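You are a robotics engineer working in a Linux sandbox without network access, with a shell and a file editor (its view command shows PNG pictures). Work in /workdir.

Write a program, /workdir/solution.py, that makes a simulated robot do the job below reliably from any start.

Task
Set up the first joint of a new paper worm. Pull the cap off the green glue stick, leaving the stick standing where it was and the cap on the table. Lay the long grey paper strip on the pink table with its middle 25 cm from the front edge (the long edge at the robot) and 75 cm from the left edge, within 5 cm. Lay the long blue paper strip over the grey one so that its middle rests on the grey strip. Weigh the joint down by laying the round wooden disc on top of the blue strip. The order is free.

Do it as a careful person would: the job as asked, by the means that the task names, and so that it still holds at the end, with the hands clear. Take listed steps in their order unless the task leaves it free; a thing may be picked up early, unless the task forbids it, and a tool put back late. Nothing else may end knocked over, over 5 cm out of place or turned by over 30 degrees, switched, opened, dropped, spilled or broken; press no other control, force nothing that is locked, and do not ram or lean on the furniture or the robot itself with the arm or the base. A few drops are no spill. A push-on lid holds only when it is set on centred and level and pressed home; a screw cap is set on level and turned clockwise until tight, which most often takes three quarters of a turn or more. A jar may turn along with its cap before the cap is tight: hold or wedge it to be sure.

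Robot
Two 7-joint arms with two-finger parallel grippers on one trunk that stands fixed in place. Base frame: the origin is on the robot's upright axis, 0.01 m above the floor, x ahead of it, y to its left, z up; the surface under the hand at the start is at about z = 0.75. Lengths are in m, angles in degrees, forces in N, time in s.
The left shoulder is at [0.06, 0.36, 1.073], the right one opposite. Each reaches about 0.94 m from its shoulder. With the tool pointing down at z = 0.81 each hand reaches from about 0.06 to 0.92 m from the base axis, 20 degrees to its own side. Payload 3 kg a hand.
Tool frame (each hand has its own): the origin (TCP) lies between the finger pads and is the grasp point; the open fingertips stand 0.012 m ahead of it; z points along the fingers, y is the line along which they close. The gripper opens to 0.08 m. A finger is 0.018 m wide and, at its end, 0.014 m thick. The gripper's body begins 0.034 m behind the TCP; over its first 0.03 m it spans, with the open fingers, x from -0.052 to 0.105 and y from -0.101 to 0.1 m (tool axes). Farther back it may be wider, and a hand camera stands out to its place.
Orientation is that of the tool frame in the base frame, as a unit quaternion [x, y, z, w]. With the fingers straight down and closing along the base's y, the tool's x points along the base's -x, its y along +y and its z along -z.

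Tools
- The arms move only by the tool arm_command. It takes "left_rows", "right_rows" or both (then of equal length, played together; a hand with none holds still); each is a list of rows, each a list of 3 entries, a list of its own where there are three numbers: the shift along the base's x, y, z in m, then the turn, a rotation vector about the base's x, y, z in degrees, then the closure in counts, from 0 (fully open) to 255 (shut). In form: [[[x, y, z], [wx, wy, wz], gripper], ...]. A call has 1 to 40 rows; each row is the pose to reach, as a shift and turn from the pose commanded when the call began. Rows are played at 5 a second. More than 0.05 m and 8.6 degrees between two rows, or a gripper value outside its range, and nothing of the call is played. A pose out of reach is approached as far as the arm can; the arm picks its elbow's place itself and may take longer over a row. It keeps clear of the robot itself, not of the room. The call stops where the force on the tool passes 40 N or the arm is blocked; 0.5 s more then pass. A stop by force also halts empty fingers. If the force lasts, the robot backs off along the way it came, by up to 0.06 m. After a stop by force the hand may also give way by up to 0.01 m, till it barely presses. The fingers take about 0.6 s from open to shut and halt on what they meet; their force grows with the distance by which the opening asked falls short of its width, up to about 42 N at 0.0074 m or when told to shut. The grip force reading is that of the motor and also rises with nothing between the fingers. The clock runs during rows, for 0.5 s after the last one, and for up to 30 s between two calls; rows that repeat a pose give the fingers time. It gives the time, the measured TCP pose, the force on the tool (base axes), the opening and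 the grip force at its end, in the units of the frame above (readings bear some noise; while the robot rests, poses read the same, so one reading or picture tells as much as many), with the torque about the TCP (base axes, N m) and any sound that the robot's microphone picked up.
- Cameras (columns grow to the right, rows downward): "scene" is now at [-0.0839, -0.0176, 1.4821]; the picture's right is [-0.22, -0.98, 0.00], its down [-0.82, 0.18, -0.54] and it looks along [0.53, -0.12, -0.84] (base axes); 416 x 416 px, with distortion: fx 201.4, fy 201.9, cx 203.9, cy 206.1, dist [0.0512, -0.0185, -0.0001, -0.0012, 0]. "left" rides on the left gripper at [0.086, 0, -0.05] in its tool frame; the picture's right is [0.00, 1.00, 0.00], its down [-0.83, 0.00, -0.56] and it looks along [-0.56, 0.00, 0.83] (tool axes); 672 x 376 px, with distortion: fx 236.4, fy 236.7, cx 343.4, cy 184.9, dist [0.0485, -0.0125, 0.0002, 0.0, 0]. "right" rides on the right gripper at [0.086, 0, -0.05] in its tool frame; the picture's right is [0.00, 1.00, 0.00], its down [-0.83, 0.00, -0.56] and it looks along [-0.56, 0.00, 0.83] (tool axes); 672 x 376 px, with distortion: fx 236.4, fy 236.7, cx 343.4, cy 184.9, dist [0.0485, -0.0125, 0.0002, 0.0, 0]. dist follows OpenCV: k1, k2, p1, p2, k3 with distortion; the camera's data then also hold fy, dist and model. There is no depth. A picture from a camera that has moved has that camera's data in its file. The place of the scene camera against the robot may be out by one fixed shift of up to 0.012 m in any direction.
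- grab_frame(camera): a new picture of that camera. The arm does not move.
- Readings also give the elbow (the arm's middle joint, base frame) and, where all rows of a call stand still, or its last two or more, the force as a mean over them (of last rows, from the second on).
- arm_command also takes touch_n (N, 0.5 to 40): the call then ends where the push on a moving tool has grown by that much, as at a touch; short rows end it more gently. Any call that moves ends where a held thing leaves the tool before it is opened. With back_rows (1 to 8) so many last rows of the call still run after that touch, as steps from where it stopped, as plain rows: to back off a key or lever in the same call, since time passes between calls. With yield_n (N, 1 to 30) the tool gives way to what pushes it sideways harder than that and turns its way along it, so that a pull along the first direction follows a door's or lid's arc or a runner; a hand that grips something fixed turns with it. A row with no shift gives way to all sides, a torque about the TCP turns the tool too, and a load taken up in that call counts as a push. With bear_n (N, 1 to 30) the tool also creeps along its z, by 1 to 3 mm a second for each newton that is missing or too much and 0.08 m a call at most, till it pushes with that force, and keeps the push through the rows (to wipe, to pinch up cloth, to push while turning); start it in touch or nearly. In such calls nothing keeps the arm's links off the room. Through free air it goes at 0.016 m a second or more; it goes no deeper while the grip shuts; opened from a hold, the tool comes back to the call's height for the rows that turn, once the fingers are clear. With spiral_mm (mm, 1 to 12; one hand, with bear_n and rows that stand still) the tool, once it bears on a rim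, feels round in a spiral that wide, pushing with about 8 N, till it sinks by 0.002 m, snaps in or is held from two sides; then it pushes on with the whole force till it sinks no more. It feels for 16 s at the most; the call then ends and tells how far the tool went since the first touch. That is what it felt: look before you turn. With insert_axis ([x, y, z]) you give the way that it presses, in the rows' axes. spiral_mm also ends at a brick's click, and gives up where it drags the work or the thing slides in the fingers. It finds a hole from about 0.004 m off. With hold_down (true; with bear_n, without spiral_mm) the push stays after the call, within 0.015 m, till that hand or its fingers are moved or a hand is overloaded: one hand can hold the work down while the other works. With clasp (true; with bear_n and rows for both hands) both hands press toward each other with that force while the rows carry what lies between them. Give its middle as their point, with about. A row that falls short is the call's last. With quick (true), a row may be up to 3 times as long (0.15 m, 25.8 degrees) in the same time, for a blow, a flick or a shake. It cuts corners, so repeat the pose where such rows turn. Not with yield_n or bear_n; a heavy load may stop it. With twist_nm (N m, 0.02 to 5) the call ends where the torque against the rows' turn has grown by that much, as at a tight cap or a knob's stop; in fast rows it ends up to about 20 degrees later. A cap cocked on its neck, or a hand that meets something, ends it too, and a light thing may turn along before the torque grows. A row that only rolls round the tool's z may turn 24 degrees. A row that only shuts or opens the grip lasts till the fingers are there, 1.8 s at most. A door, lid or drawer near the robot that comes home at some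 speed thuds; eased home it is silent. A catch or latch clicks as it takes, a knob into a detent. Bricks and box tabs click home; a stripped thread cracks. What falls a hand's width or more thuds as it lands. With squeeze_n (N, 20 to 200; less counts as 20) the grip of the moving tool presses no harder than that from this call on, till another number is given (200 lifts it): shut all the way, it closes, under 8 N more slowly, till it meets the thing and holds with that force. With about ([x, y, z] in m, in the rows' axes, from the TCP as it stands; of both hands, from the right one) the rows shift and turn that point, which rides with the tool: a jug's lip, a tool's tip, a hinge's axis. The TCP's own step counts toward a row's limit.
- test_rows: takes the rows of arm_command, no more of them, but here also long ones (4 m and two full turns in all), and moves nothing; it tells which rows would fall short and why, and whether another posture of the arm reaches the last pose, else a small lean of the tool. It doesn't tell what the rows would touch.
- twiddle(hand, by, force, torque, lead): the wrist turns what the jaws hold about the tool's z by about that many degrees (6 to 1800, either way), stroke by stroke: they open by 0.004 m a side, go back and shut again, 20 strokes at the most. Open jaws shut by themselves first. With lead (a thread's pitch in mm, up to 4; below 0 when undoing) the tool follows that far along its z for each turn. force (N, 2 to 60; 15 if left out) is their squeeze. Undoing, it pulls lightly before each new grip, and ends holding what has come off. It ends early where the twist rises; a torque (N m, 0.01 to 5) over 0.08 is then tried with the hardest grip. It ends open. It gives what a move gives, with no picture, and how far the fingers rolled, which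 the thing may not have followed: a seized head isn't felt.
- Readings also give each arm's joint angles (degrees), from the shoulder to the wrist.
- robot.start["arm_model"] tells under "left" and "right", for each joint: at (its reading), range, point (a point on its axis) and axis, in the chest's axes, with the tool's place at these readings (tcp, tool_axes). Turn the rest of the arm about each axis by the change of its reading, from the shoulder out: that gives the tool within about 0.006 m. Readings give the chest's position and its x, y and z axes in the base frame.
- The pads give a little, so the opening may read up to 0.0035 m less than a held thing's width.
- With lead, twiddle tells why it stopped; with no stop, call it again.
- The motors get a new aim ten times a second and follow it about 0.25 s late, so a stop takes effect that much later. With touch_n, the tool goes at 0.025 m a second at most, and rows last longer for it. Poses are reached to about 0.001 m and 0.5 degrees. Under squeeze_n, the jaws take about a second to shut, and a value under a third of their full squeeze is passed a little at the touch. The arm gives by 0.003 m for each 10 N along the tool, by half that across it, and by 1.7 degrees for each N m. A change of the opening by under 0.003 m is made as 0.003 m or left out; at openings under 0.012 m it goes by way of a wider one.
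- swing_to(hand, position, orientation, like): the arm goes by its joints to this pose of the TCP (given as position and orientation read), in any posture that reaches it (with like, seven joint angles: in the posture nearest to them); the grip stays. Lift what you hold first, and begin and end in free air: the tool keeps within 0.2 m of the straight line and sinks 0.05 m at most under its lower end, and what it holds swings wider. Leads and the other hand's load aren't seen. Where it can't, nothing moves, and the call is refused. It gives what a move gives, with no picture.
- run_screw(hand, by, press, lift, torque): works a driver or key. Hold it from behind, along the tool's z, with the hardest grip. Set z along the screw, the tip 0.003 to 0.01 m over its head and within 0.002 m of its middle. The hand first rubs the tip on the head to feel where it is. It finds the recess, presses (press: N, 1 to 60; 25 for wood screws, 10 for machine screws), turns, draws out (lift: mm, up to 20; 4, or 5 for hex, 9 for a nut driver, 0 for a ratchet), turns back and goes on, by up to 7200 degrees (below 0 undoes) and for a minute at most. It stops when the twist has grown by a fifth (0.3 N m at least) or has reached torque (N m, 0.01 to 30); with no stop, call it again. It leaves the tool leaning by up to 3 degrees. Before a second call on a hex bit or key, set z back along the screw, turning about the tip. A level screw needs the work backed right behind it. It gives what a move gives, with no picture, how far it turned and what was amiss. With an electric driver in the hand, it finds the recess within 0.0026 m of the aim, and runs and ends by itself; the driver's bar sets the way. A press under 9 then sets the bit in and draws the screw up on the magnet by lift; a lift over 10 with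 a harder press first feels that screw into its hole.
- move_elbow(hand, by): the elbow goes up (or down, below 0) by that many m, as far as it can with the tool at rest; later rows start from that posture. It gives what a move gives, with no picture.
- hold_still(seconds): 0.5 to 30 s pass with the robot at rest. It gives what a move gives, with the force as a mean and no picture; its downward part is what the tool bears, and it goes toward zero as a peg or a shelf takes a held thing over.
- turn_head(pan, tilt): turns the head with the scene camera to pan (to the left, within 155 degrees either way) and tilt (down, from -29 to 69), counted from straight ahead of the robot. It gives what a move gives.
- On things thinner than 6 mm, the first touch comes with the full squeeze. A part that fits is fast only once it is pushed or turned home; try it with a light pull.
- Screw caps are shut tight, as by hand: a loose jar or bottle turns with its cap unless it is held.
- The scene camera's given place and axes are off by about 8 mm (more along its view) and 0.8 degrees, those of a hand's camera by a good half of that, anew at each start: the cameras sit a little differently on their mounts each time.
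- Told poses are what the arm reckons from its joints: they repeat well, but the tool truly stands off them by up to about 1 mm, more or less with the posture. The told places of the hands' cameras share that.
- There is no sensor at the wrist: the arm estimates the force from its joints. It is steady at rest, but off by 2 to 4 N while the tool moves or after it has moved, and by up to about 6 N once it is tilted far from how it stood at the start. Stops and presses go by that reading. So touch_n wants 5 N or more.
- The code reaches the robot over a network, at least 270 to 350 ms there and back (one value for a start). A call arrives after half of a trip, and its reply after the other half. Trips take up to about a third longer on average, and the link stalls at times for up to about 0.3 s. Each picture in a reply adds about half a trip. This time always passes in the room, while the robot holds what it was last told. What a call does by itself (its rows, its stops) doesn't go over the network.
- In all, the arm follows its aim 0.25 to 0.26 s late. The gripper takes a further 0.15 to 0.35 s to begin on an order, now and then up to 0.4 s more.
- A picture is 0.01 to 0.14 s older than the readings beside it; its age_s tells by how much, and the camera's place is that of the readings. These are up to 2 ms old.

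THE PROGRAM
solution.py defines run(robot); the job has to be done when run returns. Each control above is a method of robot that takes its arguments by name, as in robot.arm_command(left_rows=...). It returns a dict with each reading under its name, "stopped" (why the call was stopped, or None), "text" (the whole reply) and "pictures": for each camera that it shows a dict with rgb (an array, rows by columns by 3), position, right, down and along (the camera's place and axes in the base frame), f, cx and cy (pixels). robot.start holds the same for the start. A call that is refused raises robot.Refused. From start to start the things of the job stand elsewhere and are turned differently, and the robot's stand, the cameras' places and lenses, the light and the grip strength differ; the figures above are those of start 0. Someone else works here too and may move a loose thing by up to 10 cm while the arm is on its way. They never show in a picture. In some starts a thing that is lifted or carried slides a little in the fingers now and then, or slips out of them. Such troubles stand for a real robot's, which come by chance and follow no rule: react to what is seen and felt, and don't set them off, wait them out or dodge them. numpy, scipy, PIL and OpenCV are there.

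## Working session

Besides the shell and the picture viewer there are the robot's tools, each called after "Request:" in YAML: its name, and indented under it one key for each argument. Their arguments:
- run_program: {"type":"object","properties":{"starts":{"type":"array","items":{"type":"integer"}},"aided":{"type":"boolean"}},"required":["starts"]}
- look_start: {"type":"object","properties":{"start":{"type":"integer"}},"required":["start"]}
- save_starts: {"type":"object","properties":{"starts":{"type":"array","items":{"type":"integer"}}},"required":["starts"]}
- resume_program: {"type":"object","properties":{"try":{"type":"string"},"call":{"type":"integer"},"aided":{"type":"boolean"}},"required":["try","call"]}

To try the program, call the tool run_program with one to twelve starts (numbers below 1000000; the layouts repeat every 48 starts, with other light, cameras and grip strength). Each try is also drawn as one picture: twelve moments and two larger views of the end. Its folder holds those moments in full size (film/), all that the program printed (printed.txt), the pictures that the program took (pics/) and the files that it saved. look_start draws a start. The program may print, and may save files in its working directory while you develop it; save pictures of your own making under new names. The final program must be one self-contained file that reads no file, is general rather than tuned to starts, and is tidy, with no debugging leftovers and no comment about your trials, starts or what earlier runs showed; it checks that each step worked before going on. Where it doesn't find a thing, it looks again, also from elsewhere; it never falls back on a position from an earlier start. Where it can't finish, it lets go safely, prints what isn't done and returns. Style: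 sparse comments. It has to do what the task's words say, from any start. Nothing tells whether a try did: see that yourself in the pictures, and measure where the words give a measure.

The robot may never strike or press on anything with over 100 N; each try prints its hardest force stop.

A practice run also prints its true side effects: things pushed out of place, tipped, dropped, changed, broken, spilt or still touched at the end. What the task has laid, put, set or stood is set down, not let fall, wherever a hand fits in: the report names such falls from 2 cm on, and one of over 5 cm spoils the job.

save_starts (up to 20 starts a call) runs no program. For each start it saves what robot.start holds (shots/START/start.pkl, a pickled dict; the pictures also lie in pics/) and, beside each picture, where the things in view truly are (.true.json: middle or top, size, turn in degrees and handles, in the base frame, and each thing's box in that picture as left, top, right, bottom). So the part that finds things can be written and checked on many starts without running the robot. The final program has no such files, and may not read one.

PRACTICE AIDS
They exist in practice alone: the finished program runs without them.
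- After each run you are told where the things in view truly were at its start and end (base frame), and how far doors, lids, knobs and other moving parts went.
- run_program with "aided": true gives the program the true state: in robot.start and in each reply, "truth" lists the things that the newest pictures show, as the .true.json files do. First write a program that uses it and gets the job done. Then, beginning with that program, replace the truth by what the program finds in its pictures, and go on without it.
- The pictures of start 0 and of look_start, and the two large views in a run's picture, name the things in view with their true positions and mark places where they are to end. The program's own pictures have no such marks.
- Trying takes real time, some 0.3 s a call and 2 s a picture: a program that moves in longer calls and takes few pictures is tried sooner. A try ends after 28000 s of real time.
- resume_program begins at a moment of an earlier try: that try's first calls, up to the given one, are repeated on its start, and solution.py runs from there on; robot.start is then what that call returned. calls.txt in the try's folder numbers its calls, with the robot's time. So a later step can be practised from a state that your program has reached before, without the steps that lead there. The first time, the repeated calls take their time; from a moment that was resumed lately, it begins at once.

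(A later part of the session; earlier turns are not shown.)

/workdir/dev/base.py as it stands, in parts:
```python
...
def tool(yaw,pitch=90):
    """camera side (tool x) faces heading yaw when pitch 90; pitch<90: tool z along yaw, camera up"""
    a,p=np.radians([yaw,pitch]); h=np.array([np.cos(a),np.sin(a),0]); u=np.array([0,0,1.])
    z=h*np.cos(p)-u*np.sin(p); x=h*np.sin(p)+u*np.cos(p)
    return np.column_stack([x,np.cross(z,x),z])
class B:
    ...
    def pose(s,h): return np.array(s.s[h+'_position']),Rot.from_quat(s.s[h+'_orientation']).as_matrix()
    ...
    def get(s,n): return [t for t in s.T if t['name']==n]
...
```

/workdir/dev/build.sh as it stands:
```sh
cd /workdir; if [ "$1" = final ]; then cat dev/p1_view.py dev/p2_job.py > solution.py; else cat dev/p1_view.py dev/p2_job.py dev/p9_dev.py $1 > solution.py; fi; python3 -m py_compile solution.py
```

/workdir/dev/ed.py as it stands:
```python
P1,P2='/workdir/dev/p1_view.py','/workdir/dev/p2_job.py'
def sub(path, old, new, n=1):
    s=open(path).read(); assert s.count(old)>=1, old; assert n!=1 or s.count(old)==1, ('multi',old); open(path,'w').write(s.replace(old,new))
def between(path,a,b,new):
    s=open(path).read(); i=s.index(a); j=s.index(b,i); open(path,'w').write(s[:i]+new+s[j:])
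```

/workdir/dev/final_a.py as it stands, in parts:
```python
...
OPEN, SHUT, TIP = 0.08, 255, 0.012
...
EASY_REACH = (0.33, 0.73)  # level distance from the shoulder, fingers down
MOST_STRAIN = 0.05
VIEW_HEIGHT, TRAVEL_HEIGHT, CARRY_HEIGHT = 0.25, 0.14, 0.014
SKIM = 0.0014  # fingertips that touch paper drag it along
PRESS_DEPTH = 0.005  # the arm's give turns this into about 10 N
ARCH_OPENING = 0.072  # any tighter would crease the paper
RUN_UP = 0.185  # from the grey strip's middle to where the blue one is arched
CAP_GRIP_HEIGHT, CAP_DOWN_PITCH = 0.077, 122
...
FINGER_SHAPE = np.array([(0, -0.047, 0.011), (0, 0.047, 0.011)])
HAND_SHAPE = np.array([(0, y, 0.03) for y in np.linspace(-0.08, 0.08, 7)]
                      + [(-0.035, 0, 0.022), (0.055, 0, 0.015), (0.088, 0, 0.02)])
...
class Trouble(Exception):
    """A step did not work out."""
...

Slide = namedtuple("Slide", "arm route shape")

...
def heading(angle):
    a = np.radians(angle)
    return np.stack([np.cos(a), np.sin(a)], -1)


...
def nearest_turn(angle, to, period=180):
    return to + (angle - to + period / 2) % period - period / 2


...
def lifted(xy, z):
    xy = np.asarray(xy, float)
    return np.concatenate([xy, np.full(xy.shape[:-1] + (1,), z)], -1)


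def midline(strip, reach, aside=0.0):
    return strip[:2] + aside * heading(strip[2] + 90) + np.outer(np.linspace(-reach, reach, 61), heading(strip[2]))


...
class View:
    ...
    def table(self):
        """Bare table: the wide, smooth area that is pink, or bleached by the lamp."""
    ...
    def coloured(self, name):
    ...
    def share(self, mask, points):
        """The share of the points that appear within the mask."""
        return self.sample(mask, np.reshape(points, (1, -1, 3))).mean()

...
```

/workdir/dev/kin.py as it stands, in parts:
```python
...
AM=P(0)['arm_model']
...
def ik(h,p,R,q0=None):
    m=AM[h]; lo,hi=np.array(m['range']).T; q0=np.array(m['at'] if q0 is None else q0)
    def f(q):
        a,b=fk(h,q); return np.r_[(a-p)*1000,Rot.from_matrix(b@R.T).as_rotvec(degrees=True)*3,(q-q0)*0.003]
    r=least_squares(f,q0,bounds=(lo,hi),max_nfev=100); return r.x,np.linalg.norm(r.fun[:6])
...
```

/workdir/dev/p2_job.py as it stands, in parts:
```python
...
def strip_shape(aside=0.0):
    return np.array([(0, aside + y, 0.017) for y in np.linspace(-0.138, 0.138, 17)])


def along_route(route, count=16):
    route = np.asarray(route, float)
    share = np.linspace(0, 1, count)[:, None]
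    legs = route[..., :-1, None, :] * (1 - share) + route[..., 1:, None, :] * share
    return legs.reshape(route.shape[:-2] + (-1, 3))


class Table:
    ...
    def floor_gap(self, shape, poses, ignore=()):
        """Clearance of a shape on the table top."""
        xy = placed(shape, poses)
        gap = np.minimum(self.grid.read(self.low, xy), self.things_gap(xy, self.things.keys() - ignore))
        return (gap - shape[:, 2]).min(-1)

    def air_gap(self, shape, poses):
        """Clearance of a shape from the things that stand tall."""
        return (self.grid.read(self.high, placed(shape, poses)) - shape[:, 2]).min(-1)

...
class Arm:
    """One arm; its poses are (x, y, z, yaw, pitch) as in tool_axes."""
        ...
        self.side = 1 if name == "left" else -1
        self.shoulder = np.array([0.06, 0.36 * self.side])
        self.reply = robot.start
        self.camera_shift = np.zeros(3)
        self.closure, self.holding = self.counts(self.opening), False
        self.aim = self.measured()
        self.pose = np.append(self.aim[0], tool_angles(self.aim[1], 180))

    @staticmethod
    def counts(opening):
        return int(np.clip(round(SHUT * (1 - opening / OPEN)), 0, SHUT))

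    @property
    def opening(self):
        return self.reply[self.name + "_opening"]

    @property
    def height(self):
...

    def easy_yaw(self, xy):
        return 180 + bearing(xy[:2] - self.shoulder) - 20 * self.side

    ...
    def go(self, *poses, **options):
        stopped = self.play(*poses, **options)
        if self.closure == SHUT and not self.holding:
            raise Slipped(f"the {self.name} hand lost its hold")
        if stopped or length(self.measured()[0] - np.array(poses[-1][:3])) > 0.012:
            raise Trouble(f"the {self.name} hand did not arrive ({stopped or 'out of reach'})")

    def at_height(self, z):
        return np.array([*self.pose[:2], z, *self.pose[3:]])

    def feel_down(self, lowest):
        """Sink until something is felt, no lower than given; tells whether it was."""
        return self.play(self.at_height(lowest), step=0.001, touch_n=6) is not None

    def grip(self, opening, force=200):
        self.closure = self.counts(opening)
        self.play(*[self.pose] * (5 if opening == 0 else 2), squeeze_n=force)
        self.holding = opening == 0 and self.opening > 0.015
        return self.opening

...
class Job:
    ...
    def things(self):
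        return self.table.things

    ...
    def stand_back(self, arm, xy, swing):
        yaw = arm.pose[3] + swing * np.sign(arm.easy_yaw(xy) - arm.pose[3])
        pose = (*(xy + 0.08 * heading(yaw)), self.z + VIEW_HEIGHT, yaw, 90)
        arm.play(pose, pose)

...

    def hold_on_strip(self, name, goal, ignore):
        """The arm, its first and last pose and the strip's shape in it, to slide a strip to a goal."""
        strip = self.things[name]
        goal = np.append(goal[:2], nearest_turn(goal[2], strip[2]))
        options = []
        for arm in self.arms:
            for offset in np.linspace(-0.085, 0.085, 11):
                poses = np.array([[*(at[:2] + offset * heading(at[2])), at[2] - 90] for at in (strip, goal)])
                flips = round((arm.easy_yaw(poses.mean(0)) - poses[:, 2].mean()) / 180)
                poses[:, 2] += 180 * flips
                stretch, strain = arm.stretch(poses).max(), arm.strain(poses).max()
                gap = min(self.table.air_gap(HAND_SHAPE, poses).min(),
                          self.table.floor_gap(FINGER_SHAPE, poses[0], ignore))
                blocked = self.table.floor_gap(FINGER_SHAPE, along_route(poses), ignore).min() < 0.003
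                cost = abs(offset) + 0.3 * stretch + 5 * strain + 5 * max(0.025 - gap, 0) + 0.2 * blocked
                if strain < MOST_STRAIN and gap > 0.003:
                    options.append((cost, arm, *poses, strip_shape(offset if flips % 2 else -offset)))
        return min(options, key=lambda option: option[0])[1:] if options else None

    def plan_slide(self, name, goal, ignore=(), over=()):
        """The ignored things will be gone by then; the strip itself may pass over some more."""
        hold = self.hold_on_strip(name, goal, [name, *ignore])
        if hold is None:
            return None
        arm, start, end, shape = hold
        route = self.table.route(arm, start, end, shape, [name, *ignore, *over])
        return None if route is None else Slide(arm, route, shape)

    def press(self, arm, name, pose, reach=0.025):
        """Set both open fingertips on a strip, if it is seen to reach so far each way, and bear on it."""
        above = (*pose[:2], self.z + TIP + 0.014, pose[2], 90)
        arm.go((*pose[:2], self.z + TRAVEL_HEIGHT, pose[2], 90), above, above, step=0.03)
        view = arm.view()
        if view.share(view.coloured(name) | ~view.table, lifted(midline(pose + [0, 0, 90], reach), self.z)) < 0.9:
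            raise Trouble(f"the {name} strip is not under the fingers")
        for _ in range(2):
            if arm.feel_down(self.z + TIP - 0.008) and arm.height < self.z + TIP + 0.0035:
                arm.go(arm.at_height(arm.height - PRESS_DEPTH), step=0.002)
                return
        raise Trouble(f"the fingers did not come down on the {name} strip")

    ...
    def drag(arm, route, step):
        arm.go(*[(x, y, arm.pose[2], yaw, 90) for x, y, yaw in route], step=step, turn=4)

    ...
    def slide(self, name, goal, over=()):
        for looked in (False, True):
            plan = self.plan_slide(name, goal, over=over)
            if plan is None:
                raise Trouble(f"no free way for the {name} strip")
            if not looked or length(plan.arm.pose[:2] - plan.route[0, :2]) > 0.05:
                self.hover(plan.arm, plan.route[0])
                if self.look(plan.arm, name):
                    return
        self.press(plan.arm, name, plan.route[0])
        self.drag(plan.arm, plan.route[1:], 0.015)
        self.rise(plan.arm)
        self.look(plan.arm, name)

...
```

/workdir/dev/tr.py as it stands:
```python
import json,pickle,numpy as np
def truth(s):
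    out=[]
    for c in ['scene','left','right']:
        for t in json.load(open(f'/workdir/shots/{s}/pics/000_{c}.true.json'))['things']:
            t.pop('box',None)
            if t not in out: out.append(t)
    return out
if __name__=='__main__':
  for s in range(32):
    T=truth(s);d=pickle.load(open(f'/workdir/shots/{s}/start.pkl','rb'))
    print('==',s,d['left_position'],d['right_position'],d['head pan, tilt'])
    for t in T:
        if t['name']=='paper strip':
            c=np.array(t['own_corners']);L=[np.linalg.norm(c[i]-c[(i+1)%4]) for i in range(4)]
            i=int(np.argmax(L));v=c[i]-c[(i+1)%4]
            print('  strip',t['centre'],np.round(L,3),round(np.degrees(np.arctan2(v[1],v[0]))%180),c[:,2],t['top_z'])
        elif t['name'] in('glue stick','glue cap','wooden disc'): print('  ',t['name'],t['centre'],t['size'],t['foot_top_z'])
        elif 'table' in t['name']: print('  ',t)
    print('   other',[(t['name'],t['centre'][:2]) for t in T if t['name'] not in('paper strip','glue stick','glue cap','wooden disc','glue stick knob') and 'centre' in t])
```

```bash
cd /workdir && cat > /tmp/reach.py <<'E'
import sys; sys.path.insert(0,'/workdir/dev')
from kin import *
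for h,sh,brg,yaws in (('left',(0.06,0.36),0,(67,247)),('left',(0.06,0.36),-30,(132,312)),('right',(0.06,-0.36),25,(132,312))):
  for yaw in yaws:
    for z in (0.755,0.89,1.0):
        q=None;best=None
        for r in np.arange(0.6,0.84,0.005):
            p=np.array([sh[0]+r*np.cos(np.radians(brg)),sh[1]+r*np.sin(np.radians(brg)),z])
            q,e=ik(h,p,tool(yaw),q)
            if e>1: break
            best=(round(r,3),q.round())
        print(h,brg,yaw,z,best)
print(AM['left']['range'])
E
python3 /tmp/reach.py; python3 - <<'E'
import sys; sys.path.insert(0,'/workdir/dev')
from tr import *
for s in range(32):
    T=truth(s)
    t=[t for t in T if 'table' in t['name']]
    st=[x['centre'][:2] for x in T if x['name']=='paper strip']
    print(s,[ (x.get('top'),x.get('turn')) for x in t][:1],st,[round(float(np.hypot(c[0]-.06,abs(c[1])-.36)),3) for c in st])
E
```

```text
left 0 67 0.755 (np.float64(0.8), array([  -0.,   84.,    1.,   27.,   -1.,   69., -113.]))
left 0 67 0.89 (np.float64(0.805), array([  -6.,   69.,   16.,   35.,  -15.,   76., -109.]))
left 0 67 1.0 (np.float64(0.795), array([  -1.,   65.,    3.,   27.,   -3.,   89., -112.]))
left 0 247 0.755 (np.float64(0.8), array([ 0., 84., -0., 27.,  0., 69., 67.]))
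left 0 247 0.89 (np.float64(0.805), array([ 3., 69., -8., 35.,  7., 76., 65.]))
left 0 247 1.0 (np.float64(0.795), array([ 0., 65., -1., 27.,  1., 89., 67.]))
left -30 132 0.755 (np.float64(0.8), array([ 30.,  84.,   0.,  27.,  -0.,  69., -18.]))
left -30 132 0.89 (np.float64(0.805), array([ 26.,  69.,  12.,  35., -12.,  76., -15.]))
left -30 132 1.0 (np.float64(0.795), array([ 29.,  65.,   2.,  27.,  -2.,  89., -18.]))
left -30 312 0.755 (np.float64(0.6), array([ 93.,  84., -73., 107.,  89.,  72., 119.]))
left -30 312 0.89 (np.float64(0.6), array([ 97.,  91., -94., 110.,  90.,  94., 119.]))
left -30 312 1.0 (np.float64(0.6), array([  93.,   94., -109.,  106.,   89.,  110.,  119.]))
right 25 132 0.755 (np.float64(0.8), array([25., 84., -0., 27.,  0., 69., 73.]))
right 25 132 0.89 (np.float64(0.805), array([25., 69., -0., 35.,  0., 76., 73.]))
right 25 132 1.0 (np.float64(0.795), array([25., 65.,  1., 27., -1., 89., 73.]))
right 25 312 0.755 (np.float64(0.8), array([  25.,   84.,    1.,   27.,   -1.,   69., -107.]))
right 25 312 0.89 (np.float64(0.805), array([  18.,   70.,   21.,   34.,  -21.,   77., -102.]))
right 25 312 1.0 (np.float64(0.795), array([  24.,   65.,    3.,   27.,   -3.,   89., -106.]))
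[[-164.0, 164.0], [-99.0, 99.0], [-164.0, 164.0], [6.0, 174.0], [-164.0, 164.0], [-33.0, 179.0], [-209.0, 119.0]]
0 [([0.763, 0.13, 0.75], None)] [[0.84, 0.257], [0.77, -0.016]] [0.787, 0.789]
1 [([0.717, 0.043, 0.766], None)] [[0.795, 0.169], [0.722, -0.104]] [0.759, 0.71]
2 [([0.687, 0.137, 0.759], None)] [[0.742, 0.275], [0.718, -0.006]] [0.687, 0.747]
3 [([0.669, 0.111, 0.764], None)] [[0.726, 0.248], [0.698, -0.033]] [0.675, 0.717]
4 [([0.688, 0.057, 0.767], None)] [[0.761, 0.187], [0.7, -0.089]] [0.722, 0.695]
5 [([0.673, 0.069, 0.761], None)] [[0.744, 0.2], [0.687, -0.076]] [0.702, 0.688]
6 [([0.639, 0.071, 0.768], None)] [[0.704, 0.205], [0.66, -0.074]] [0.662, 0.665]
7 [([0.645, 0.157, 0.756], None)] [[0.708, 0.292], [0.668, 0.012]] [0.652, 0.701]
8 [([0.678, 0.076, 0.756], None)] [[0.753, 0.204], [0.688, -0.07]] [0.71, 0.692]
9 [([0.705, 0.15, 0.761], None)] [[0.763, 0.287], [0.734, 0.006]] [0.707, 0.761]
10 [([0.762, 0.065, 0.765], None)] [[0.84, 0.192], [0.768, -0.081]] [0.798, 0.761]
11 [([0.686, 0.055, 0.766], None)] [[0.766, 0.18], [0.688, -0.091]] [0.729, 0.683]
12 [([0.704, 0.14, 0.761], None)] [[0.757, 0.278], [0.737, -0.003]] [0.702, 0.765]
13 [([0.695, 0.083, 0.769], None)] [[0.768, 0.212], [0.706, -0.063]] [0.723, 0.711]
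14 [([0.697, 0.139, 0.768], None)] [[0.749, 0.278], [0.73, -0.003]] [0.694, 0.759]
15 [([0.699, 0.122, 0.769], None)] [[0.765, 0.255], [0.718, -0.023]] [0.713, 0.739]
16 [([0.677, 0.047, 0.769], None)] [[0.735, 0.184], [0.705, -0.096]] [0.698, 0.697]
17 [([0.663, 0.062, 0.752], None)] [[0.738, 0.191], [0.673, -0.084]] [0.699, 0.672]
18 [([0.786, 0.127, 0.75], None)] [[0.866, 0.253], [0.79, -0.019]] [0.813, 0.806]
19 [([0.703, 0.154, 0.758], None)] [[0.761, 0.291], [0.731, 0.01]] [0.704, 0.757]
20 [([0.646, 0.063, 0.757], None)] [[0.713, 0.196], [0.664, -0.082]] [0.673, 0.665]
21 [([0.673, 0.022, 0.763], None)] [[0.751, 0.148], [0.68, -0.125]] [0.723, 0.663]
22 [([0.671, 0.012, 0.757], None)] [[0.747, 0.14], [0.68, -0.134]] [0.721, 0.66]
23 [([0.727, 0.214, 0.753], None)] [[0.784, 0.351], [0.756, 0.07]] [0.724, 0.754]
24 [([0.66, 0.07, 0.757], None)] [[0.731, 0.201], [0.675, -0.075]] [0.69, 0.678]
25 [([0.691, 0.071, 0.76], None)] [[0.749, 0.208], [0.72, -0.073]] [0.706, 0.72]
26 [([0.672, 0.025, 0.766], None)] [[0.747, 0.154], [0.682, -0.121]] [0.717, 0.666]
27 [([0.699, 0.082, 0.758], None)] [[0.775, 0.209], [0.707, -0.065]] [0.731, 0.711]
28 [([0.715, -0.003, 0.758], None)] [[0.795, 0.122], [0.717, -0.149]] [0.773, 0.69]
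29 [([0.679, 0.117, 0.769], None)] [[0.745, 0.25], [0.698, -0.028]] [0.694, 0.719]
30 [([0.719, 0.08, 0.768], None)] [[0.789, 0.211], [0.735, -0.066]] [0.744, 0.736]
31 [([0.683, 0.067, 0.766], None)] [[0.761, 0.193], [0.69, -0.08]] [0.721, 0.689]
```

```bash
cd /workdir && python3 - <<'E'
import sys; sys.path.insert(0,'dev')
from ed import *
sub(P1,'''PRESS_DEPTH = 0.005  # the arm's give turns this into about 10 N
''','''PRESS_DEPTH = 0.005  # the arm's give turns this into about 10 N
FARTHEST_PAD = 0.125  # from a strip's middle; beyond it the fingertip would overhang the end
''')
sub(P1,'''Slide = namedtuple("Slide", "arm route shape")''','''Slide = namedtuple("Slide", "arm route shape opening", defaults=[OPEN])''')
sub(P2,'''    def easy_yaw(self, xy):''','''    def within_reach(self, xy):
        stretch = self.stretch(xy)
        return self.shoulder + (xy - self.shoulder) * min(1, (EASY_REACH[1] + MOST_STRAIN / 2) / stretch)

    def easy_yaw(self, xy):''')
sub(P2,'''        pose = (*(xy + 0.08 * heading(yaw)), self.z + VIEW_HEIGHT, yaw, 90)''','''        pose = (*arm.within_reach(xy + 0.08 * heading(yaw)), self.z + VIEW_HEIGHT, yaw, 90)''')
between(P2,'    def hold_on_strip(','    @staticmethod\n    def drag(','''    def hold_on_strip(self, name, goal, ignore):
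        """The straight slide of a strip to a goal; a far one is held by its end, with narrower fingers."""
        strip = self.things[name]
        goal = np.append(goal[:2], nearest_turn(goal[2], strip[2]))
        options = []
        for arm in self.arms:
            for offset in np.linspace(-0.119, 0.119, 15):
                opening = min(OPEN, 2 * (FARTHEST_PAD - abs(offset)))
                poses = np.array([[*(at[:2] + offset * heading(at[2])), at[2] - 90] for at in (strip, goal)])
                flips = round((arm.easy_yaw(poses.mean(0)) - poses[:, 2].mean()) / 180)
                poses[:, 2] += 180 * flips
                stretch, strain = arm.stretch(poses).max(), arm.strain(poses).max()
                gap = min(self.table.air_gap(HAND_SHAPE, poses).min(),
                          self.table.floor_gap(FINGER_SHAPE, poses[0], ignore))
                blocked = self.table.floor_gap(FINGER_SHAPE, along_route(poses), ignore).min() < 0.003
                cost = abs(offset) - 2 * opening + 0.3 * stretch + 5 * strain + 5 * max(0.025 - gap, 0) + 0.2 * blocked
                if strain < MOST_STRAIN and gap > 0.003:
                    options.append((cost, Slide(arm, poses, strip_shape(offset if flips % 2 else -offset), opening)))
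        return min(options, key=lambda option: option[0])[1] if options else None

    def plan_slide(self, name, goal, ignore=(), over=()):
        """The ignored things will be gone by then; the strip itself may pass over some more."""
        hold = self.hold_on_strip(name, goal, [name, *ignore])
        if hold is None:
            return None
        route = self.table.route(hold.arm, *hold.route, hold.shape, [name, *ignore, *over])
        return None if route is None else hold._replace(route=route)

    def press(self, arm, name, pose, reach=0.02, opening=OPEN):
        """Set both fingertips on a strip, if it is seen to reach so far each way, and bear on it."""
        above = (*pose[:2], self.z + TIP + 0.014, pose[2], 90)
        arm.go((*pose[:2], self.z + TRAVEL_HEIGHT, pose[2], 90), above, above, step=0.03)
        view = arm.view()
        if view.share(view.coloured(name) | ~view.table, lifted(midline(pose + [0, 0, 90], reach), self.z)) < 0.9:
            raise Trouble(f"the {name} strip is not under the fingers")
        if Arm.counts(opening) != arm.closure:
            arm.grip(opening)
        for _ in range(2):
            if arm.feel_down(self.z + TIP - 0.008) and arm.height < self.z + TIP + 0.0035:
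                arm.go(arm.at_height(arm.height - PRESS_DEPTH), step=0.002)
                return
        raise Trouble(f"the fingers did not come down on the {name} strip")

''')
sub(P2,'self.press(plan.arm, name, plan.route[0])','self.press(plan.arm, name, plan.route[0], opening=plan.opening)')
E
sh dev/build.sh
```

```text
(no output)
```

Request:
run_program:
  starts: [32,80,66,58]
  aided: true

```text
start 32: the program ran to its end; ended at 840 s after 433 calls; force stops 0; side effects: none; picture: runs/019_start32/film.png
truly, at the start (base frame, m): glue stick middle [0.768, -0.131, 0.794], turned -95.0 degrees; paper strip middle [0.908, 0.31, 0.752], its own corners [[1.05, 0.267, 0.753], [0.777, 0.382, 0.756], [0.767, 0.354, 0.755], [1.039, 0.239, 0.752]], 100% lying open; pink craft table top [0.828, 0.185, 0.751], turned -95.0 degrees; paper strip middle [0.831, 0.038, 0.752], its own corners [[0.934, 0.147, 0.752], [0.713, -0.052, 0.752], [0.729, -0.071, 0.752], [0.951, 0.128, 0.752]], 100% lying open; wooden disc middle [0.59, -0.244, 0.754], turned -25.0 degrees; paper slip middle [0.674, -0.323, 0.752], its own corners [[0.639, -0.27, 0.752], [0.636, -0.375, 0.752], [0.71, -0.376, 0.752], [0.713, -0.271, 0.752]], 100% lying open; paper circle middle [0.696, -0.204, 0.752], its own corners [[0.678, -0.184, 0.752], [0.675, -0.222, 0.752], [0.713, -0.225, 0.752], [0.716, -0.187, 0.752]], 100% lying open; glue cap middle [0.768, -0.131, 0.825], turned -95.0 degrees; mixing dish middle [0.809, -0.336, 0.762], turned -95.0 degrees; glue stick knob middle [0.768, -0.131, 0.757], turned to -0.0 degrees (shut 0.0, open 360.0); paint brush middle [0.883, -0.246, 0.755], turned -1.0 degrees; paint brush middle [0.892, -0.209, 0.755], turned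 -13.0 degrees; googly eye middle [0.933, -0.365, 0.757], turned 45.0 degrees; googly eye middle [0.933, -0.404, 0.757], turned 115.0 degrees; small tray middle [0.945, -0.379, 0.758], turned -95.0 degrees
truly, at the end (base frame, m): glue stick middle [0.768, -0.131, 0.794], turned -96.0 degrees; paper strip middle [0.631, 0.222, 0.752], its own corners [[0.72, 0.104, 0.752], [0.567, 0.357, 0.754], [0.542, 0.341, 0.754], [0.695, 0.088, 0.752]], 100% lying open; pink craft table top [0.828, 0.185, 0.751], turned -95.0 degrees; paper strip middle [0.632, 0.221, 0.752], its own corners [[0.754, 0.308, 0.753], [0.499, 0.155, 0.752], [0.511, 0.133, 0.752], [0.766, 0.286, 0.752]], 100% lying open; wooden disc middle [0.59, -0.244, 0.754], turned -25.0 degrees; paper slip middle [0.674, -0.323, 0.752], its own corners [[0.639, -0.27, 0.752], [0.636, -0.375, 0.752], [0.71, -0.376, 0.752], [0.713, -0.271, 0.752]], 100% lying open; mixing dish middle [0.809, -0.336, 0.762], turned -95.0 degrees; paper circle middle [0.696, -0.204, 0.752], its own corners [[0.678, -0.184, 0.752], [0.675, -0.222, 0.752], [0.713, -0.225, 0.752], [0.716, -0.187, 0.752]], 100% lying open; glue middle [0.768, -0.131, 0.798], slid to -0.0 (shut 0.0, open 0.004); glue stick knob middle [0.768, -0.131, 0.757], turned to 0.0 degrees (shut 0.0, open 360.0); paint brush middle [0.883, -0.246, 0.755], turned -1.0 degrees; googly eye middle [0.933, -0.365, 0.757], turned 45.0 degrees; googly eye middle [0.933, -0.404, 0.757], turned 115.0 degrees
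truly, parts that move: glue stick knob turns from 0 (shut) to 360 (open) degrees: -0 at the start, -0 to -0 on the way, 0 at the end; peg's sprung half turns from 0 (shut) to 14 (open) degrees: -0 at the start, -0 to -0 on the way, -0 at the end; peg's sprung half turns from 0 (shut) to 14 (open) degrees: -0 at the start, -0 to -0 on the way, -0 at the end; peg's sprung half turns from 0 (shut) to 14 (open) degrees: -0 at the start, -0 to -0 on the way, -0 at the end; stapler head turns from 4 (shut) to 0 (open) degrees: 4 at the start, 4 to 4 on the way, 4 at the end; staple magazine turns from 0 (shut) to 7 (open) degrees: 7 at the start, 7 to 7 on the way, 7 at the end; glue slides from 0 (shut) to 4 (open) mm: -0 at the start, -0 to -0 on the way, -0 at the end
trouble: the blue strip did not arch
trouble: the left hand did not arrive (out of reach)
trouble: the left hand did not arrive (out of reach)
trouble: the left hand did not arrive (out of reach)
trouble: the left hand did not arrive (out of reach)
trouble: the left hand did not arrive (out of reach)
trouble: the left hand did not arrive (out of reach)
trouble: the left hand did not arrive (out of reach)
trouble: the left hand did not arrive (out of reach)
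not done: the disc is on the joint

start 80: the program ran to its end; ended at 265 s after 126 calls; force stops 0; side effects: none; picture: runs/019_start80/film.png
truly, at the start (base frame, m): glue stick middle [0.768, -0.131, 0.806], turned -95.0 degrees; paper strip middle [0.908, 0.31, 0.764], its own corners [[1.05, 0.266, 0.765], [0.777, 0.382, 0.768], [0.767, 0.354, 0.767], [1.039, 0.239, 0.764]], 100% lying open; pink craft table top [0.828, 0.185, 0.763], turned -95.0 degrees; paper strip middle [0.831, 0.038, 0.764], its own corners [[0.934, 0.147, 0.764], [0.713, -0.052, 0.764], [0.729, -0.071, 0.764], [0.951, 0.128, 0.764]], 100% lying open; wooden disc middle [0.59, -0.244, 0.766], turned -26.0 degrees; paper slip middle [0.674, -0.323, 0.764], its own corners [[0.639, -0.27, 0.764], [0.636, -0.375, 0.764], [0.71, -0.376, 0.764], [0.713, -0.271, 0.764]], 100% lying open; glue cap middle [0.768, -0.131, 0.837], turned -95.0 degrees; paper circle middle [0.696, -0.205, 0.764], its own corners [[0.678, -0.184, 0.764], [0.675, -0.222, 0.764], [0.713, -0.225, 0.764], [0.716, -0.187, 0.764]], 100% lying open; mixing dish middle [0.809, -0.336, 0.774], turned -95.0 degrees; glue stick knob middle [0.768, -0.131, 0.769], turned to -0.0 degrees (shut 0.0, open 360.0); paint brush middle [0.883, -0.246, 0.767], turned -1.0 degrees; paint brush middle [0.892, -0.209, 0.767], turned -13.0 degrees; jar cap middle [0.903, -0.009, 0.798], turned -95.0 degrees; googly eye middle [0.932, -0.366, 0.769], turned 45.0 degrees
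truly, at the end (base frame, m): glue stick middle [0.768, -0.131, 0.806], turned -95.0 degrees; paper strip middle [0.626, 0.202, 0.764], its own corners [[0.702, 0.074, 0.764], [0.578, 0.343, 0.766], [0.552, 0.329, 0.766], [0.676, 0.061, 0.764]], 100% lying open; pink craft table top [0.828, 0.185, 0.763], turned -95.0 degrees; paper strip middle [0.626, 0.2, 0.764], its own corners [[0.756, 0.274, 0.764], [0.486, 0.149, 0.764], [0.495, 0.126, 0.764], [0.766, 0.251, 0.764]], 100% lying open; wooden disc middle [0.625, 0.202, 0.767], turned -42.0 degrees; paper slip middle [0.674, -0.323, 0.764], its own corners [[0.639, -0.27, 0.764], [0.636, -0.375, 0.764], [0.71, -0.376, 0.764], [0.713, -0.271, 0.764]], 100% lying open; mixing dish middle [0.809, -0.336, 0.774], turned -95.0 degrees; paper circle middle [0.696, -0.205, 0.764], its own corners [[0.678, -0.184, 0.764], [0.675, -0.222, 0.764], [0.713, -0.225, 0.764], [0.716, -0.187, 0.764]], 100% lying open; glue middle [0.768, -0.131, 0.81], slid to 0.0 (shut 0.0, open 0.004); glue stick knob middle [0.768, -0.131, 0.769], turned to 0.0 degrees (shut 0.0, open 360.0)
truly, parts that move: glue stick knob turns from 0 (shut) to 360 (open) degrees: -0 at the start, -0 to -0 on the way, 0 at the end; peg's sprung half turns from 0 (shut) to 14 (open) degrees: -0 at the start, -0 to -0 on the way, -0 at the end; peg's sprung half turns from 0 (shut) to 14 (open) degrees: -0 at the start, -0 to -0 on the way, -0 at the end; peg's sprung half turns from 0 (shut) to 14 (open) degrees: -0 at the start, -0 to -0 on the way, -0 at the end; stapler head turns from 4 (shut) to 0 (open) degrees: 4 at the start, 4 to 4 on the way, 4 at the end; staple magazine turns from 0 (shut) to 7 (open) degrees: 7 at the start, 7 to 7 on the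 way, 7 at the end; glue slides from 0 (shut) to 4 (open) mm: -0 at the start, -0 to -0 on the way, 0 at the end
done

start 66: the program ran to its end; ended at 263 s after 124 calls; force stops 0; side effects: none; picture: runs/019_start66/film.png
truly, at the start (base frame, m): glue stick middle [0.682, -0.134, 0.811], turned -95.0 degrees; paper strip middle [0.821, 0.307, 0.769], its own corners [[0.963, 0.265, 0.769], [0.69, 0.379, 0.772], [0.679, 0.351, 0.771], [0.952, 0.237, 0.769]], 100% lying open; pink craft table top [0.741, 0.182, 0.768], turned -95.0 degrees; paper strip middle [0.745, 0.036, 0.768], its own corners [[0.848, 0.145, 0.769], [0.627, -0.055, 0.768], [0.643, -0.074, 0.768], [0.864, 0.126, 0.769]], 100% lying open; wooden disc middle [0.521, -0.208, 0.771], turned -172.0 degrees; paper slip middle [0.589, -0.326, 0.768], its own corners [[0.553, -0.273, 0.768], [0.551, -0.378, 0.768], [0.625, -0.38, 0.768], [0.627, -0.275, 0.768]], 100% lying open; paper circle middle [0.61, -0.208, 0.768], its own corners [[0.593, -0.187, 0.768], [0.589, -0.225, 0.768], [0.627, -0.228, 0.768], [0.631, -0.19, 0.768]], 100% lying open; glue cap middle [0.682, -0.134, 0.842], turned -95.0 degrees; glue stick knob middle [0.682, -0.134, 0.774], turned to -0.0 degrees (shut 0.0, open 360.0); mixing dish middle [0.724, -0.339, 0.779], turned -95.0 degrees; paint brush middle [0.798, -0.249, 0.771], turned -1.0 degrees; paint brush middle [0.806, -0.211, 0.771], turned -13.0 degrees; googly eye middle [0.848, -0.368, 0.773], turned 45.0 degrees; jar cap middle [0.822, -0.042, 0.802], turned -95.0 degrees
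truly, at the end (base frame, m): glue stick middle [0.683, -0.133, 0.811], turned -95.0 degrees; paper strip middle [0.542, 0.179, 0.768], its own corners [[0.671, 0.105, 0.769], [0.43, 0.277, 0.77], [0.414, 0.252, 0.77], [0.655, 0.081, 0.769]], 100% lying open; pink craft table top [0.741, 0.182, 0.768], turned -95.0 degrees; paper strip middle [0.542, 0.178, 0.768], its own corners [[0.619, 0.307, 0.769], [0.445, 0.065, 0.768], [0.466, 0.049, 0.769], [0.639, 0.292, 0.769]], 100% lying open; wooden disc middle [0.54, 0.18, 0.771], turned -145.0 degrees; paper slip middle [0.589, -0.326, 0.768], its own corners [[0.553, -0.273, 0.768], [0.551, -0.378, 0.768], [0.625, -0.38, 0.768], [0.627, -0.275, 0.768]], 100% lying open; mixing dish middle [0.724, -0.339, 0.779], turned -95.0 degrees; paper circle middle [0.61, -0.208, 0.768], its own corners [[0.593, -0.187, 0.768], [0.589, -0.225, 0.768], [0.627, -0.228, 0.768], [0.631, -0.19, 0.768]], 100% lying open; glue middle [0.683, -0.133, 0.814], slid to -0.0 (shut 0.0, open 0.004); googly eye middle [0.848, -0.406, 0.773], turned 115.0 degrees; googly eye middle [0.848, -0.368, 0.773], turned 45.0 degrees; small tray middle [0.86, -0.381, 0.775], turned -95.0 degrees; paint brush middle [0.798, -0.249, 0.771], turned -1.0 degrees; googly eye middle [0.876, -0.385, 0.773], turned -25.0 degrees; glue stick knob middle [0.683, -0.133, 0.774], turned to 0.0 degrees (shut 0.0, open 360.0); googly eye middle [0.877, -0.354, 0.773], turned -95.0 degrees
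truly, parts that move: glue stick knob turns from 0 (shut) to 360 (open) degrees: -0 at the start, -0 to -0 on the way, 0 at the end; peg's sprung half turns from 0 (shut) to 14 (open) degrees: -0 at the start, -0 to -0 on the way, -0 at the end; peg's sprung half turns from 0 (shut) to 14 (open) degrees: -0 at the start, -0 to -0 on the way, -0 at the end; peg's sprung half turns from 0 (shut) to 14 (open) degrees: -0 at the start, -0 to -0 on the way, -0 at the end; glue slides from 0 (shut) to 4 (open) mm: -0 at the start, -0 to -0 on the way, -0 at the end
done

start 58: the program ran to its end; ended at 381 s after 195 calls; force stops 0; side effects: none; picture: runs/019_start58/film.png
truly, at the start (base frame, m): glue stick middle [0.707, -0.251, 0.794], turned -94.0 degrees; paper strip middle [0.84, 0.192, 0.752], its own corners [[0.983, 0.151, 0.752], [0.708, 0.261, 0.755], [0.698, 0.233, 0.754], [0.973, 0.123, 0.752]], 100% lying open; pink craft table top [0.762, 0.065, 0.751], turned -94.0 degrees; paper strip middle [0.768, -0.081, 0.752], its own corners [[0.869, 0.029, 0.752], [0.651, -0.173, 0.752], [0.667, -0.192, 0.752], [0.886, 0.011, 0.752]], 100% lying open; wooden disc middle [0.569, -0.16, 0.754], turned 83.0 degrees; glue cap middle [0.707, -0.251, 0.825], turned -94.0 degrees; paper circle middle [0.636, -0.326, 0.751], its own corners [[0.619, -0.306, 0.751], [0.616, -0.343, 0.751], [0.654, -0.346, 0.751], [0.657, -0.309, 0.751]], 100% lying open; glue stick knob middle [0.707, -0.251, 0.757], turned to -0.0 degrees (shut 0.0, open 360.0); paper slip middle [0.617, -0.445, 0.751], its own corners [[0.58, -0.392, 0.751], [0.579, -0.497, 0.751], [0.653, -0.498, 0.751], [0.654, -0.393, 0.751]], 100% lying open; mixing dish middle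 [0.751, -0.455, 0.762], turned -94.0 degrees; jar cap middle [0.846, -0.158, 0.785], turned -94.0 degrees; jar cap middle [0.84, -0.128, 0.785], turned -94.0 degrees; paint brush middle [0.832, -0.327, 0.755], turned -12.0 degrees; paint jar middle [0.846, -0.158, 0.771], turned -94.0 degrees; paint brush middle [0.825, -0.365, 0.755], turned 0.0 degrees; paint jar middle [0.84, -0.128, 0.771], turned -94.0 degrees
truly, at the end (base frame, m): glue stick middle [0.707, -0.251, 0.794], turned -94.0 degrees; paper strip middle [0.567, 0.071, 0.752], its own corners [[0.687, -0.015, 0.752], [0.466, 0.181, 0.753], [0.447, 0.158, 0.753], [0.669, -0.037, 0.752]], 100% lying open; pink craft table top [0.762, 0.065, 0.751], turned -94.0 degrees; paper strip middle [0.567, 0.07, 0.752], its own corners [[0.658, 0.189, 0.752], [0.458, -0.032, 0.752], [0.476, -0.049, 0.752], [0.676, 0.172, 0.752]], 100% lying open; wooden disc middle [0.57, 0.074, 0.755], turned 39.0 degrees; paper slip middle [0.617, -0.445, 0.751], its own corners [[0.58, -0.392, 0.751], [0.579, -0.497, 0.751], [0.653, -0.498, 0.751], [0.654, -0.393, 0.751]], 100% lying open; paper circle middle [0.636, -0.326, 0.751], its own corners [[0.619, -0.306, 0.751], [0.616, -0.343, 0.751], [0.654, -0.346, 0.751], [0.657, -0.309, 0.751]], 100% lying open; glue middle [0.707, -0.251, 0.797], slid to -0.0 (shut 0.0, open 0.004); mixing dish middle [0.751, -0.455, 0.762], turned -94.0 degrees; glue stick knob middle [0.707, -0.251, 0.757], turned to 0.0 degrees (shut 0.0, open 360.0); glue cap middle [0.673, -0.172, 0.763], turned -94.0 degrees; paint brush middle [0.825, -0.365, 0.755], turned 0.0 degrees; paint brush middle [0.832, -0.327, 0.755], turned -12.0 degrees; googly eye middle [0.876, -0.483, 0.756], turned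 46.0 degrees; googly eye middle [0.877, -0.521, 0.756], turned 116.0 degrees; small tray middle [0.889, -0.496, 0.758], turned -94.0 degrees
truly, parts that move: glue stick knob turns from 0 (shut) to 360 (open) degrees: -0 at the start, -0 to -0 on the way, 0 at the end; peg's sprung half turns from 0 (shut) to 14 (open) degrees: -0 at the start, -0 to -0 on the way, -0 at the end; peg's sprung half turns from 0 (shut) to 14 (open) degrees: -0 at the start, -0 to -0 on the way, -0 at the end; peg's sprung half turns from 0 (shut) to 14 (open) degrees: -0 at the start, -0 to -0 on the way, -0 at the end; glue slides from 0 (shut) to 4 (open) mm: -0 at the start, -0 to -0 on the way, -0 at the end
the disc slipped out
trouble: the disc is not between the fingers
the disc slipped out
the disc slipped out
the disc slipped out
done
```

```bash
cd /workdir && cat dev/tl.sh; sed -n 30,125p runs/019_start32/log.txt | cut -c1-190
```

```text
# tl.sh run before after maxcount
grep -v snapshot runs/$1/log.txt | cut -c1-150 | grep -B${2:-6} -A${3:-0} -m${4:-9} '>> trouble'
25 59.9 slide/hover/park/go r [0.3296, -0.4364, 1.0314] [0.7, -0.8, -0.9] 0.0799  
26 62.6 slide/hover/go l [0.8384, 0.3454, 0.8916] [-1.7, 1.6, -0.8] 0.0799  
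27 None slide/look/view/snapshot l None None None  
28 65.3 slide/press/go l [0.829, 0.3436, 0.7781] [-0.5, 1.0, 0.0] 0.0799  
29 None slide/press/view/snapshot l None None None  
30 70.2 slide/press/feel_down l [0.8295, 0.3434, 0.7651] [-0.8, 1.4, 1.9] 0.0799 stopped in row 18 (left hand): the force on the tool changed by as muc 
      TRUE grey [0.908, 0.31, 0.752] 0.752
31 71.5 slide/press/go l [0.83, 0.3433, 0.7649] [-2.1, 1.5, 9.0] 0.0799  
32 75.9 slide/drag/go l [0.5891, 0.2955, 0.7647] [1.6, 1.5, 10.0] 0.0799  
      TRUE grey [0.633, 0.222, 0.752] 0.752
33 77.3 slide/rise l [0.5866, 0.296, 0.7762] [-0.3, -0.2, -0.8] 0.0799  
      TRUE grey [0.631, 0.222, 0.752] 0.754
34 79.1 slide/rise/go l [0.5867, 0.2961, 0.8919] [0.7, -0.7, -0.1] 0.0799  
35 None slide/look/view/snapshot l None None None  
36 83.8 slide/hover/park/go l [0.3307, 0.6429, 1.0318] [-2.1, -0.4, 0.2] 0.0799  
37 88.2 slide/hover/go r [0.7607, -0.0287, 0.8913] [0.6, -0.9, 0.1] 0.0799  
38 None slide/look/view/snapshot r None None None  
39 90.9 slide/press/go r [0.7551, -0.0292, 0.7776] [0.1, -0.9, -0.3] 0.0799  
40 None slide/press/view/snapshot r None None None  
41 93.0 slide/press/grip r [0.7551, -0.0292, 0.7777] [0.0, -1.0, -0.3] 0.0459  
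42 97.5 slide/press/feel_down r [0.7556, -0.0293, 0.7642] [-0.7, -1.6, 1.1] 0.0459 stopped in row 18 (right hand): the force on the tool changed by as mu 
43 98.9 slide/press/go r [0.756, -0.0295, 0.7641] [-1.5, -2.5, 8.1] 0.0459  
44 102.1 slide/drag/go r [0.6413, 0.0134, 0.7644] [3.2, -1.3, 7.3] 0.0459  
      TRUE blue [0.73, 0.066, 0.752] 0.753
45 103.5 slide/rise r [0.6391, 0.0127, 0.7759] [0.6, 0.1, -0.4] 0.0459  
      TRUE blue [0.727, 0.065, 0.752] 0.753
46 105.2 slide/rise/go r [0.6397, 0.0133, 0.8926] [-0.1, -1.1, -0.4] 0.0799  
47 None slide/look/view/snapshot r None None None  
48 110.5 bridge/hover/park/go r [0.3302, -0.4368, 1.0315] [0.0, -1.5, -0.4] 0.0799  
49 115.6 bridge/hover/go l [0.7268, 0.0646, 0.8918] [-0.7, 1.4, -0.7] 0.0799  
50 None bridge/look/view/snapshot l None None None  
51 None bridge/look/view/snapshot l None None None  
52 119.9 bridge/look/stand_back l [0.5892, 0.2921, 1.0021] [-0.6, 0.3, 0.2] 0.0799  
53 None bridge/look/view/snapshot l None None None  
54 124.2 bridge/press/go l [0.7282, 0.0653, 0.7778] [-0.6, 0.6, 0.5] 0.0799  
55 None bridge/press/view/snapshot l None None None  
56 129.4 bridge/press/feel_down l [0.7286, 0.0647, 0.7649] [0.2, 0.0, 0.8] 0.0799 stopped in row 19 (left hand): the force on the tool changed by as muc 
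57 130.8 bridge/press/go l [0.7289, 0.0646, 0.7647] [-0.8, 1.0, 8.2] 0.0799  
58 131.8 bridge/drag/go l [0.7302, 0.0645, 0.7648] [-1.8, -1.0, 7.5] 0.0799  
59 133.8 bridge/grip l [0.7301, 0.0651, 0.7648] [0.0, 0.0, 7.7] 0.0713  
      TRUE blue [0.726, 0.063, 0.752] 0.756
60 None bridge/view/snapshot l None None None  
  >> trouble: the blue strip did not arch
61 135.7 let_go/rise l [0.7289, 0.0656, 0.7763] [-0.6, 0.0, -0.8] 0.0716  
      TRUE blue [0.725, 0.063, 0.752] 0.753
62 137.3 let_go/rise/go l [0.7291, 0.0656, 0.891] [-0.9, 0.4, -0.3] 0.0799  
63 142.1 survey/tour l [0.4201, 0.2998, 1.0994] [-0.5, -0.1, -0.2] 0.0799  
64 None survey/tour/snapshot l None None None  
65 145.7 survey/tour r [0.5799, -0.3403, 1.07] [0.5, -1.2, 0.3] 0.0799  
66 None survey/tour/snapshot r None None None  
67 148.5 survey/tour r [0.3796, -0.1802, 1.0996] [-0.5, -0.7, -0.2] 0.0799  
68 None survey/tour/snapshot r None None None  
69 152.1 survey/tour r [0.5796, -0.4196, 1.0503] [-0.7, -0.1, -0.5] 0.0799  
70 None survey/tour/snapshot r None None None  
71 156.7 survey/tour l [0.5002, 0.0595, 1.0997] [0.4, -0.3, 1.0] 0.0799  
72 None survey/tour/snapshot l None None None  
73 159.2 survey/tour l [0.5197, 0.1697, 1.0998] [-0.5, -0.5, 0.7] 0.0799  
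74 None survey/tour/snapshot l None None None  
75 164.1 bridge/hover/park/go r [0.3299, -0.4367, 1.0313] [1.1, 0.1, 0.3] 0.0799  
76 166.8 bridge/hover/go l [0.7282, 0.0636, 0.8912] [-0.3, -0.1, -0.6] 0.0799  
77 None bridge/look/view/snapshot l None None None  
78 None bridge/look/view/snapshot l None None None  
79 170.4 bridge/look/stand_back l [0.5925, 0.2917, 1.0018] [-0.1, 0.4, 0.7] 0.0799  
80 None bridge/look/view/snapshot l None None None  
81 174.7 bridge/press/go l [0.7254, 0.0636, 0.7774] [-0.3, -0.4, -0.5] 0.0799  
82 None bridge/press/view/snapshot l None None None  
83 179.5 bridge/press/feel_down l [0.7262, 0.0636, 0.7649] [-0.2, -0.3, 1.0] 0.0799 stopped in row 18 (left hand): the force on the tool changed by as muc 
84 180.9 bridge/press/go l [0.727, 0.0631, 0.7648] [-2.2, 0.5, 9.2] 0.0799  
85 181.9 bridge/drag/go l [0.7293, 0.0642, 0.7648] [-2.4, -0.6, 8.9] 0.0799  
      TRUE blue [0.728, 0.063, 0.752] 0.753
86 184.1 bridge/grip l [0.7292, 0.0647, 0.7648] [-0.1, 0.3, 7.6] 0.0713  
      TRUE blue [0.728, 0.064, 0.754] 0.768
87 None bridge/view/snapshot l None None None  
88 189.1 bridge/drag/go l [0.6342, 0.2213, 0.7649] [-0.2, -0.3, 10.1] 0.0716  
      TRUE blue [0.634, 0.22, 0.754] 0.768
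89 191.2 bridge/grip l [0.634, 0.2215, 0.765] [-1.8, 1.2, 0.2] 0.0795  
      TRUE blue [0.633, 0.22, 0.752] 0.754
90 192.6 bridge/rise l [0.6326, 0.2219, 0.777] [-0.3, 0.9, -1.4] 0.0795  
91 194.2 bridge/rise/go l [0.6322, 0.2224, 0.8915] [-1.5, -0.1, -0.5] 0.0795  
92 195.8 bridge/look/stand_back l [0.637, 0.2111, 1.0018] [-0.1, 1.5, -0.4] 0.0795  
93 None bridge/look/view/snapshot l None None None  
94 198.7 bridge/look/stand_back l [0.5536, 0.2332, 1.0016] [-0.9, 0.8, -0.9] 0.0795  
95 None bridge/look/view/snapshot l None None None  
96 200.8 carry/hover/park/go r [0.3298, -0.5256, 1.0312] [-0.5, -0.1, -1.0] 0.0799  
97 204.8 carry/hover/go l [0.5934, -0.2448, 0.8917] [-0.7, 0.8, -0.1] 0.0795  
98 None carry/look/view/snapshot l None None None  
99 207.1 carry/pick/go l [0.5904, -0.2429, 0.7882] [-0.8, 0.7, 1.0] 0.0795  
  >> trouble: the left hand did not arrive (out of reach)
100 208.5 let_go/rise l [0.5909, -0.2427, 0.7997] [-0.6, 0.3, 0.0] 0.0795  
101 210.1 let_go/rise/go l [0.5909, -0.2426, 0.8903] [-0.9, 1.0, -1.3] 0.0795  
102 215.4 survey/tour l [0.4197, 0.3003, 1.0994] [-0.7, -0.3, 0.6] 0.0795  
103 None survey/tour/snapshot l None None None  
104 218.4 survey/tour r [0.5799, -0.3397, 1.0697] [0.3, 0.0, 0.0] 0.0799  
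105 None survey/tour/snapshot r None None None  
106 221.3 survey/tour r [0.3794, -0.18, 1.0998] [-0.3, -0.9, 0.4] 0.0799  
107 None survey/tour/snapshot r None None None  
```

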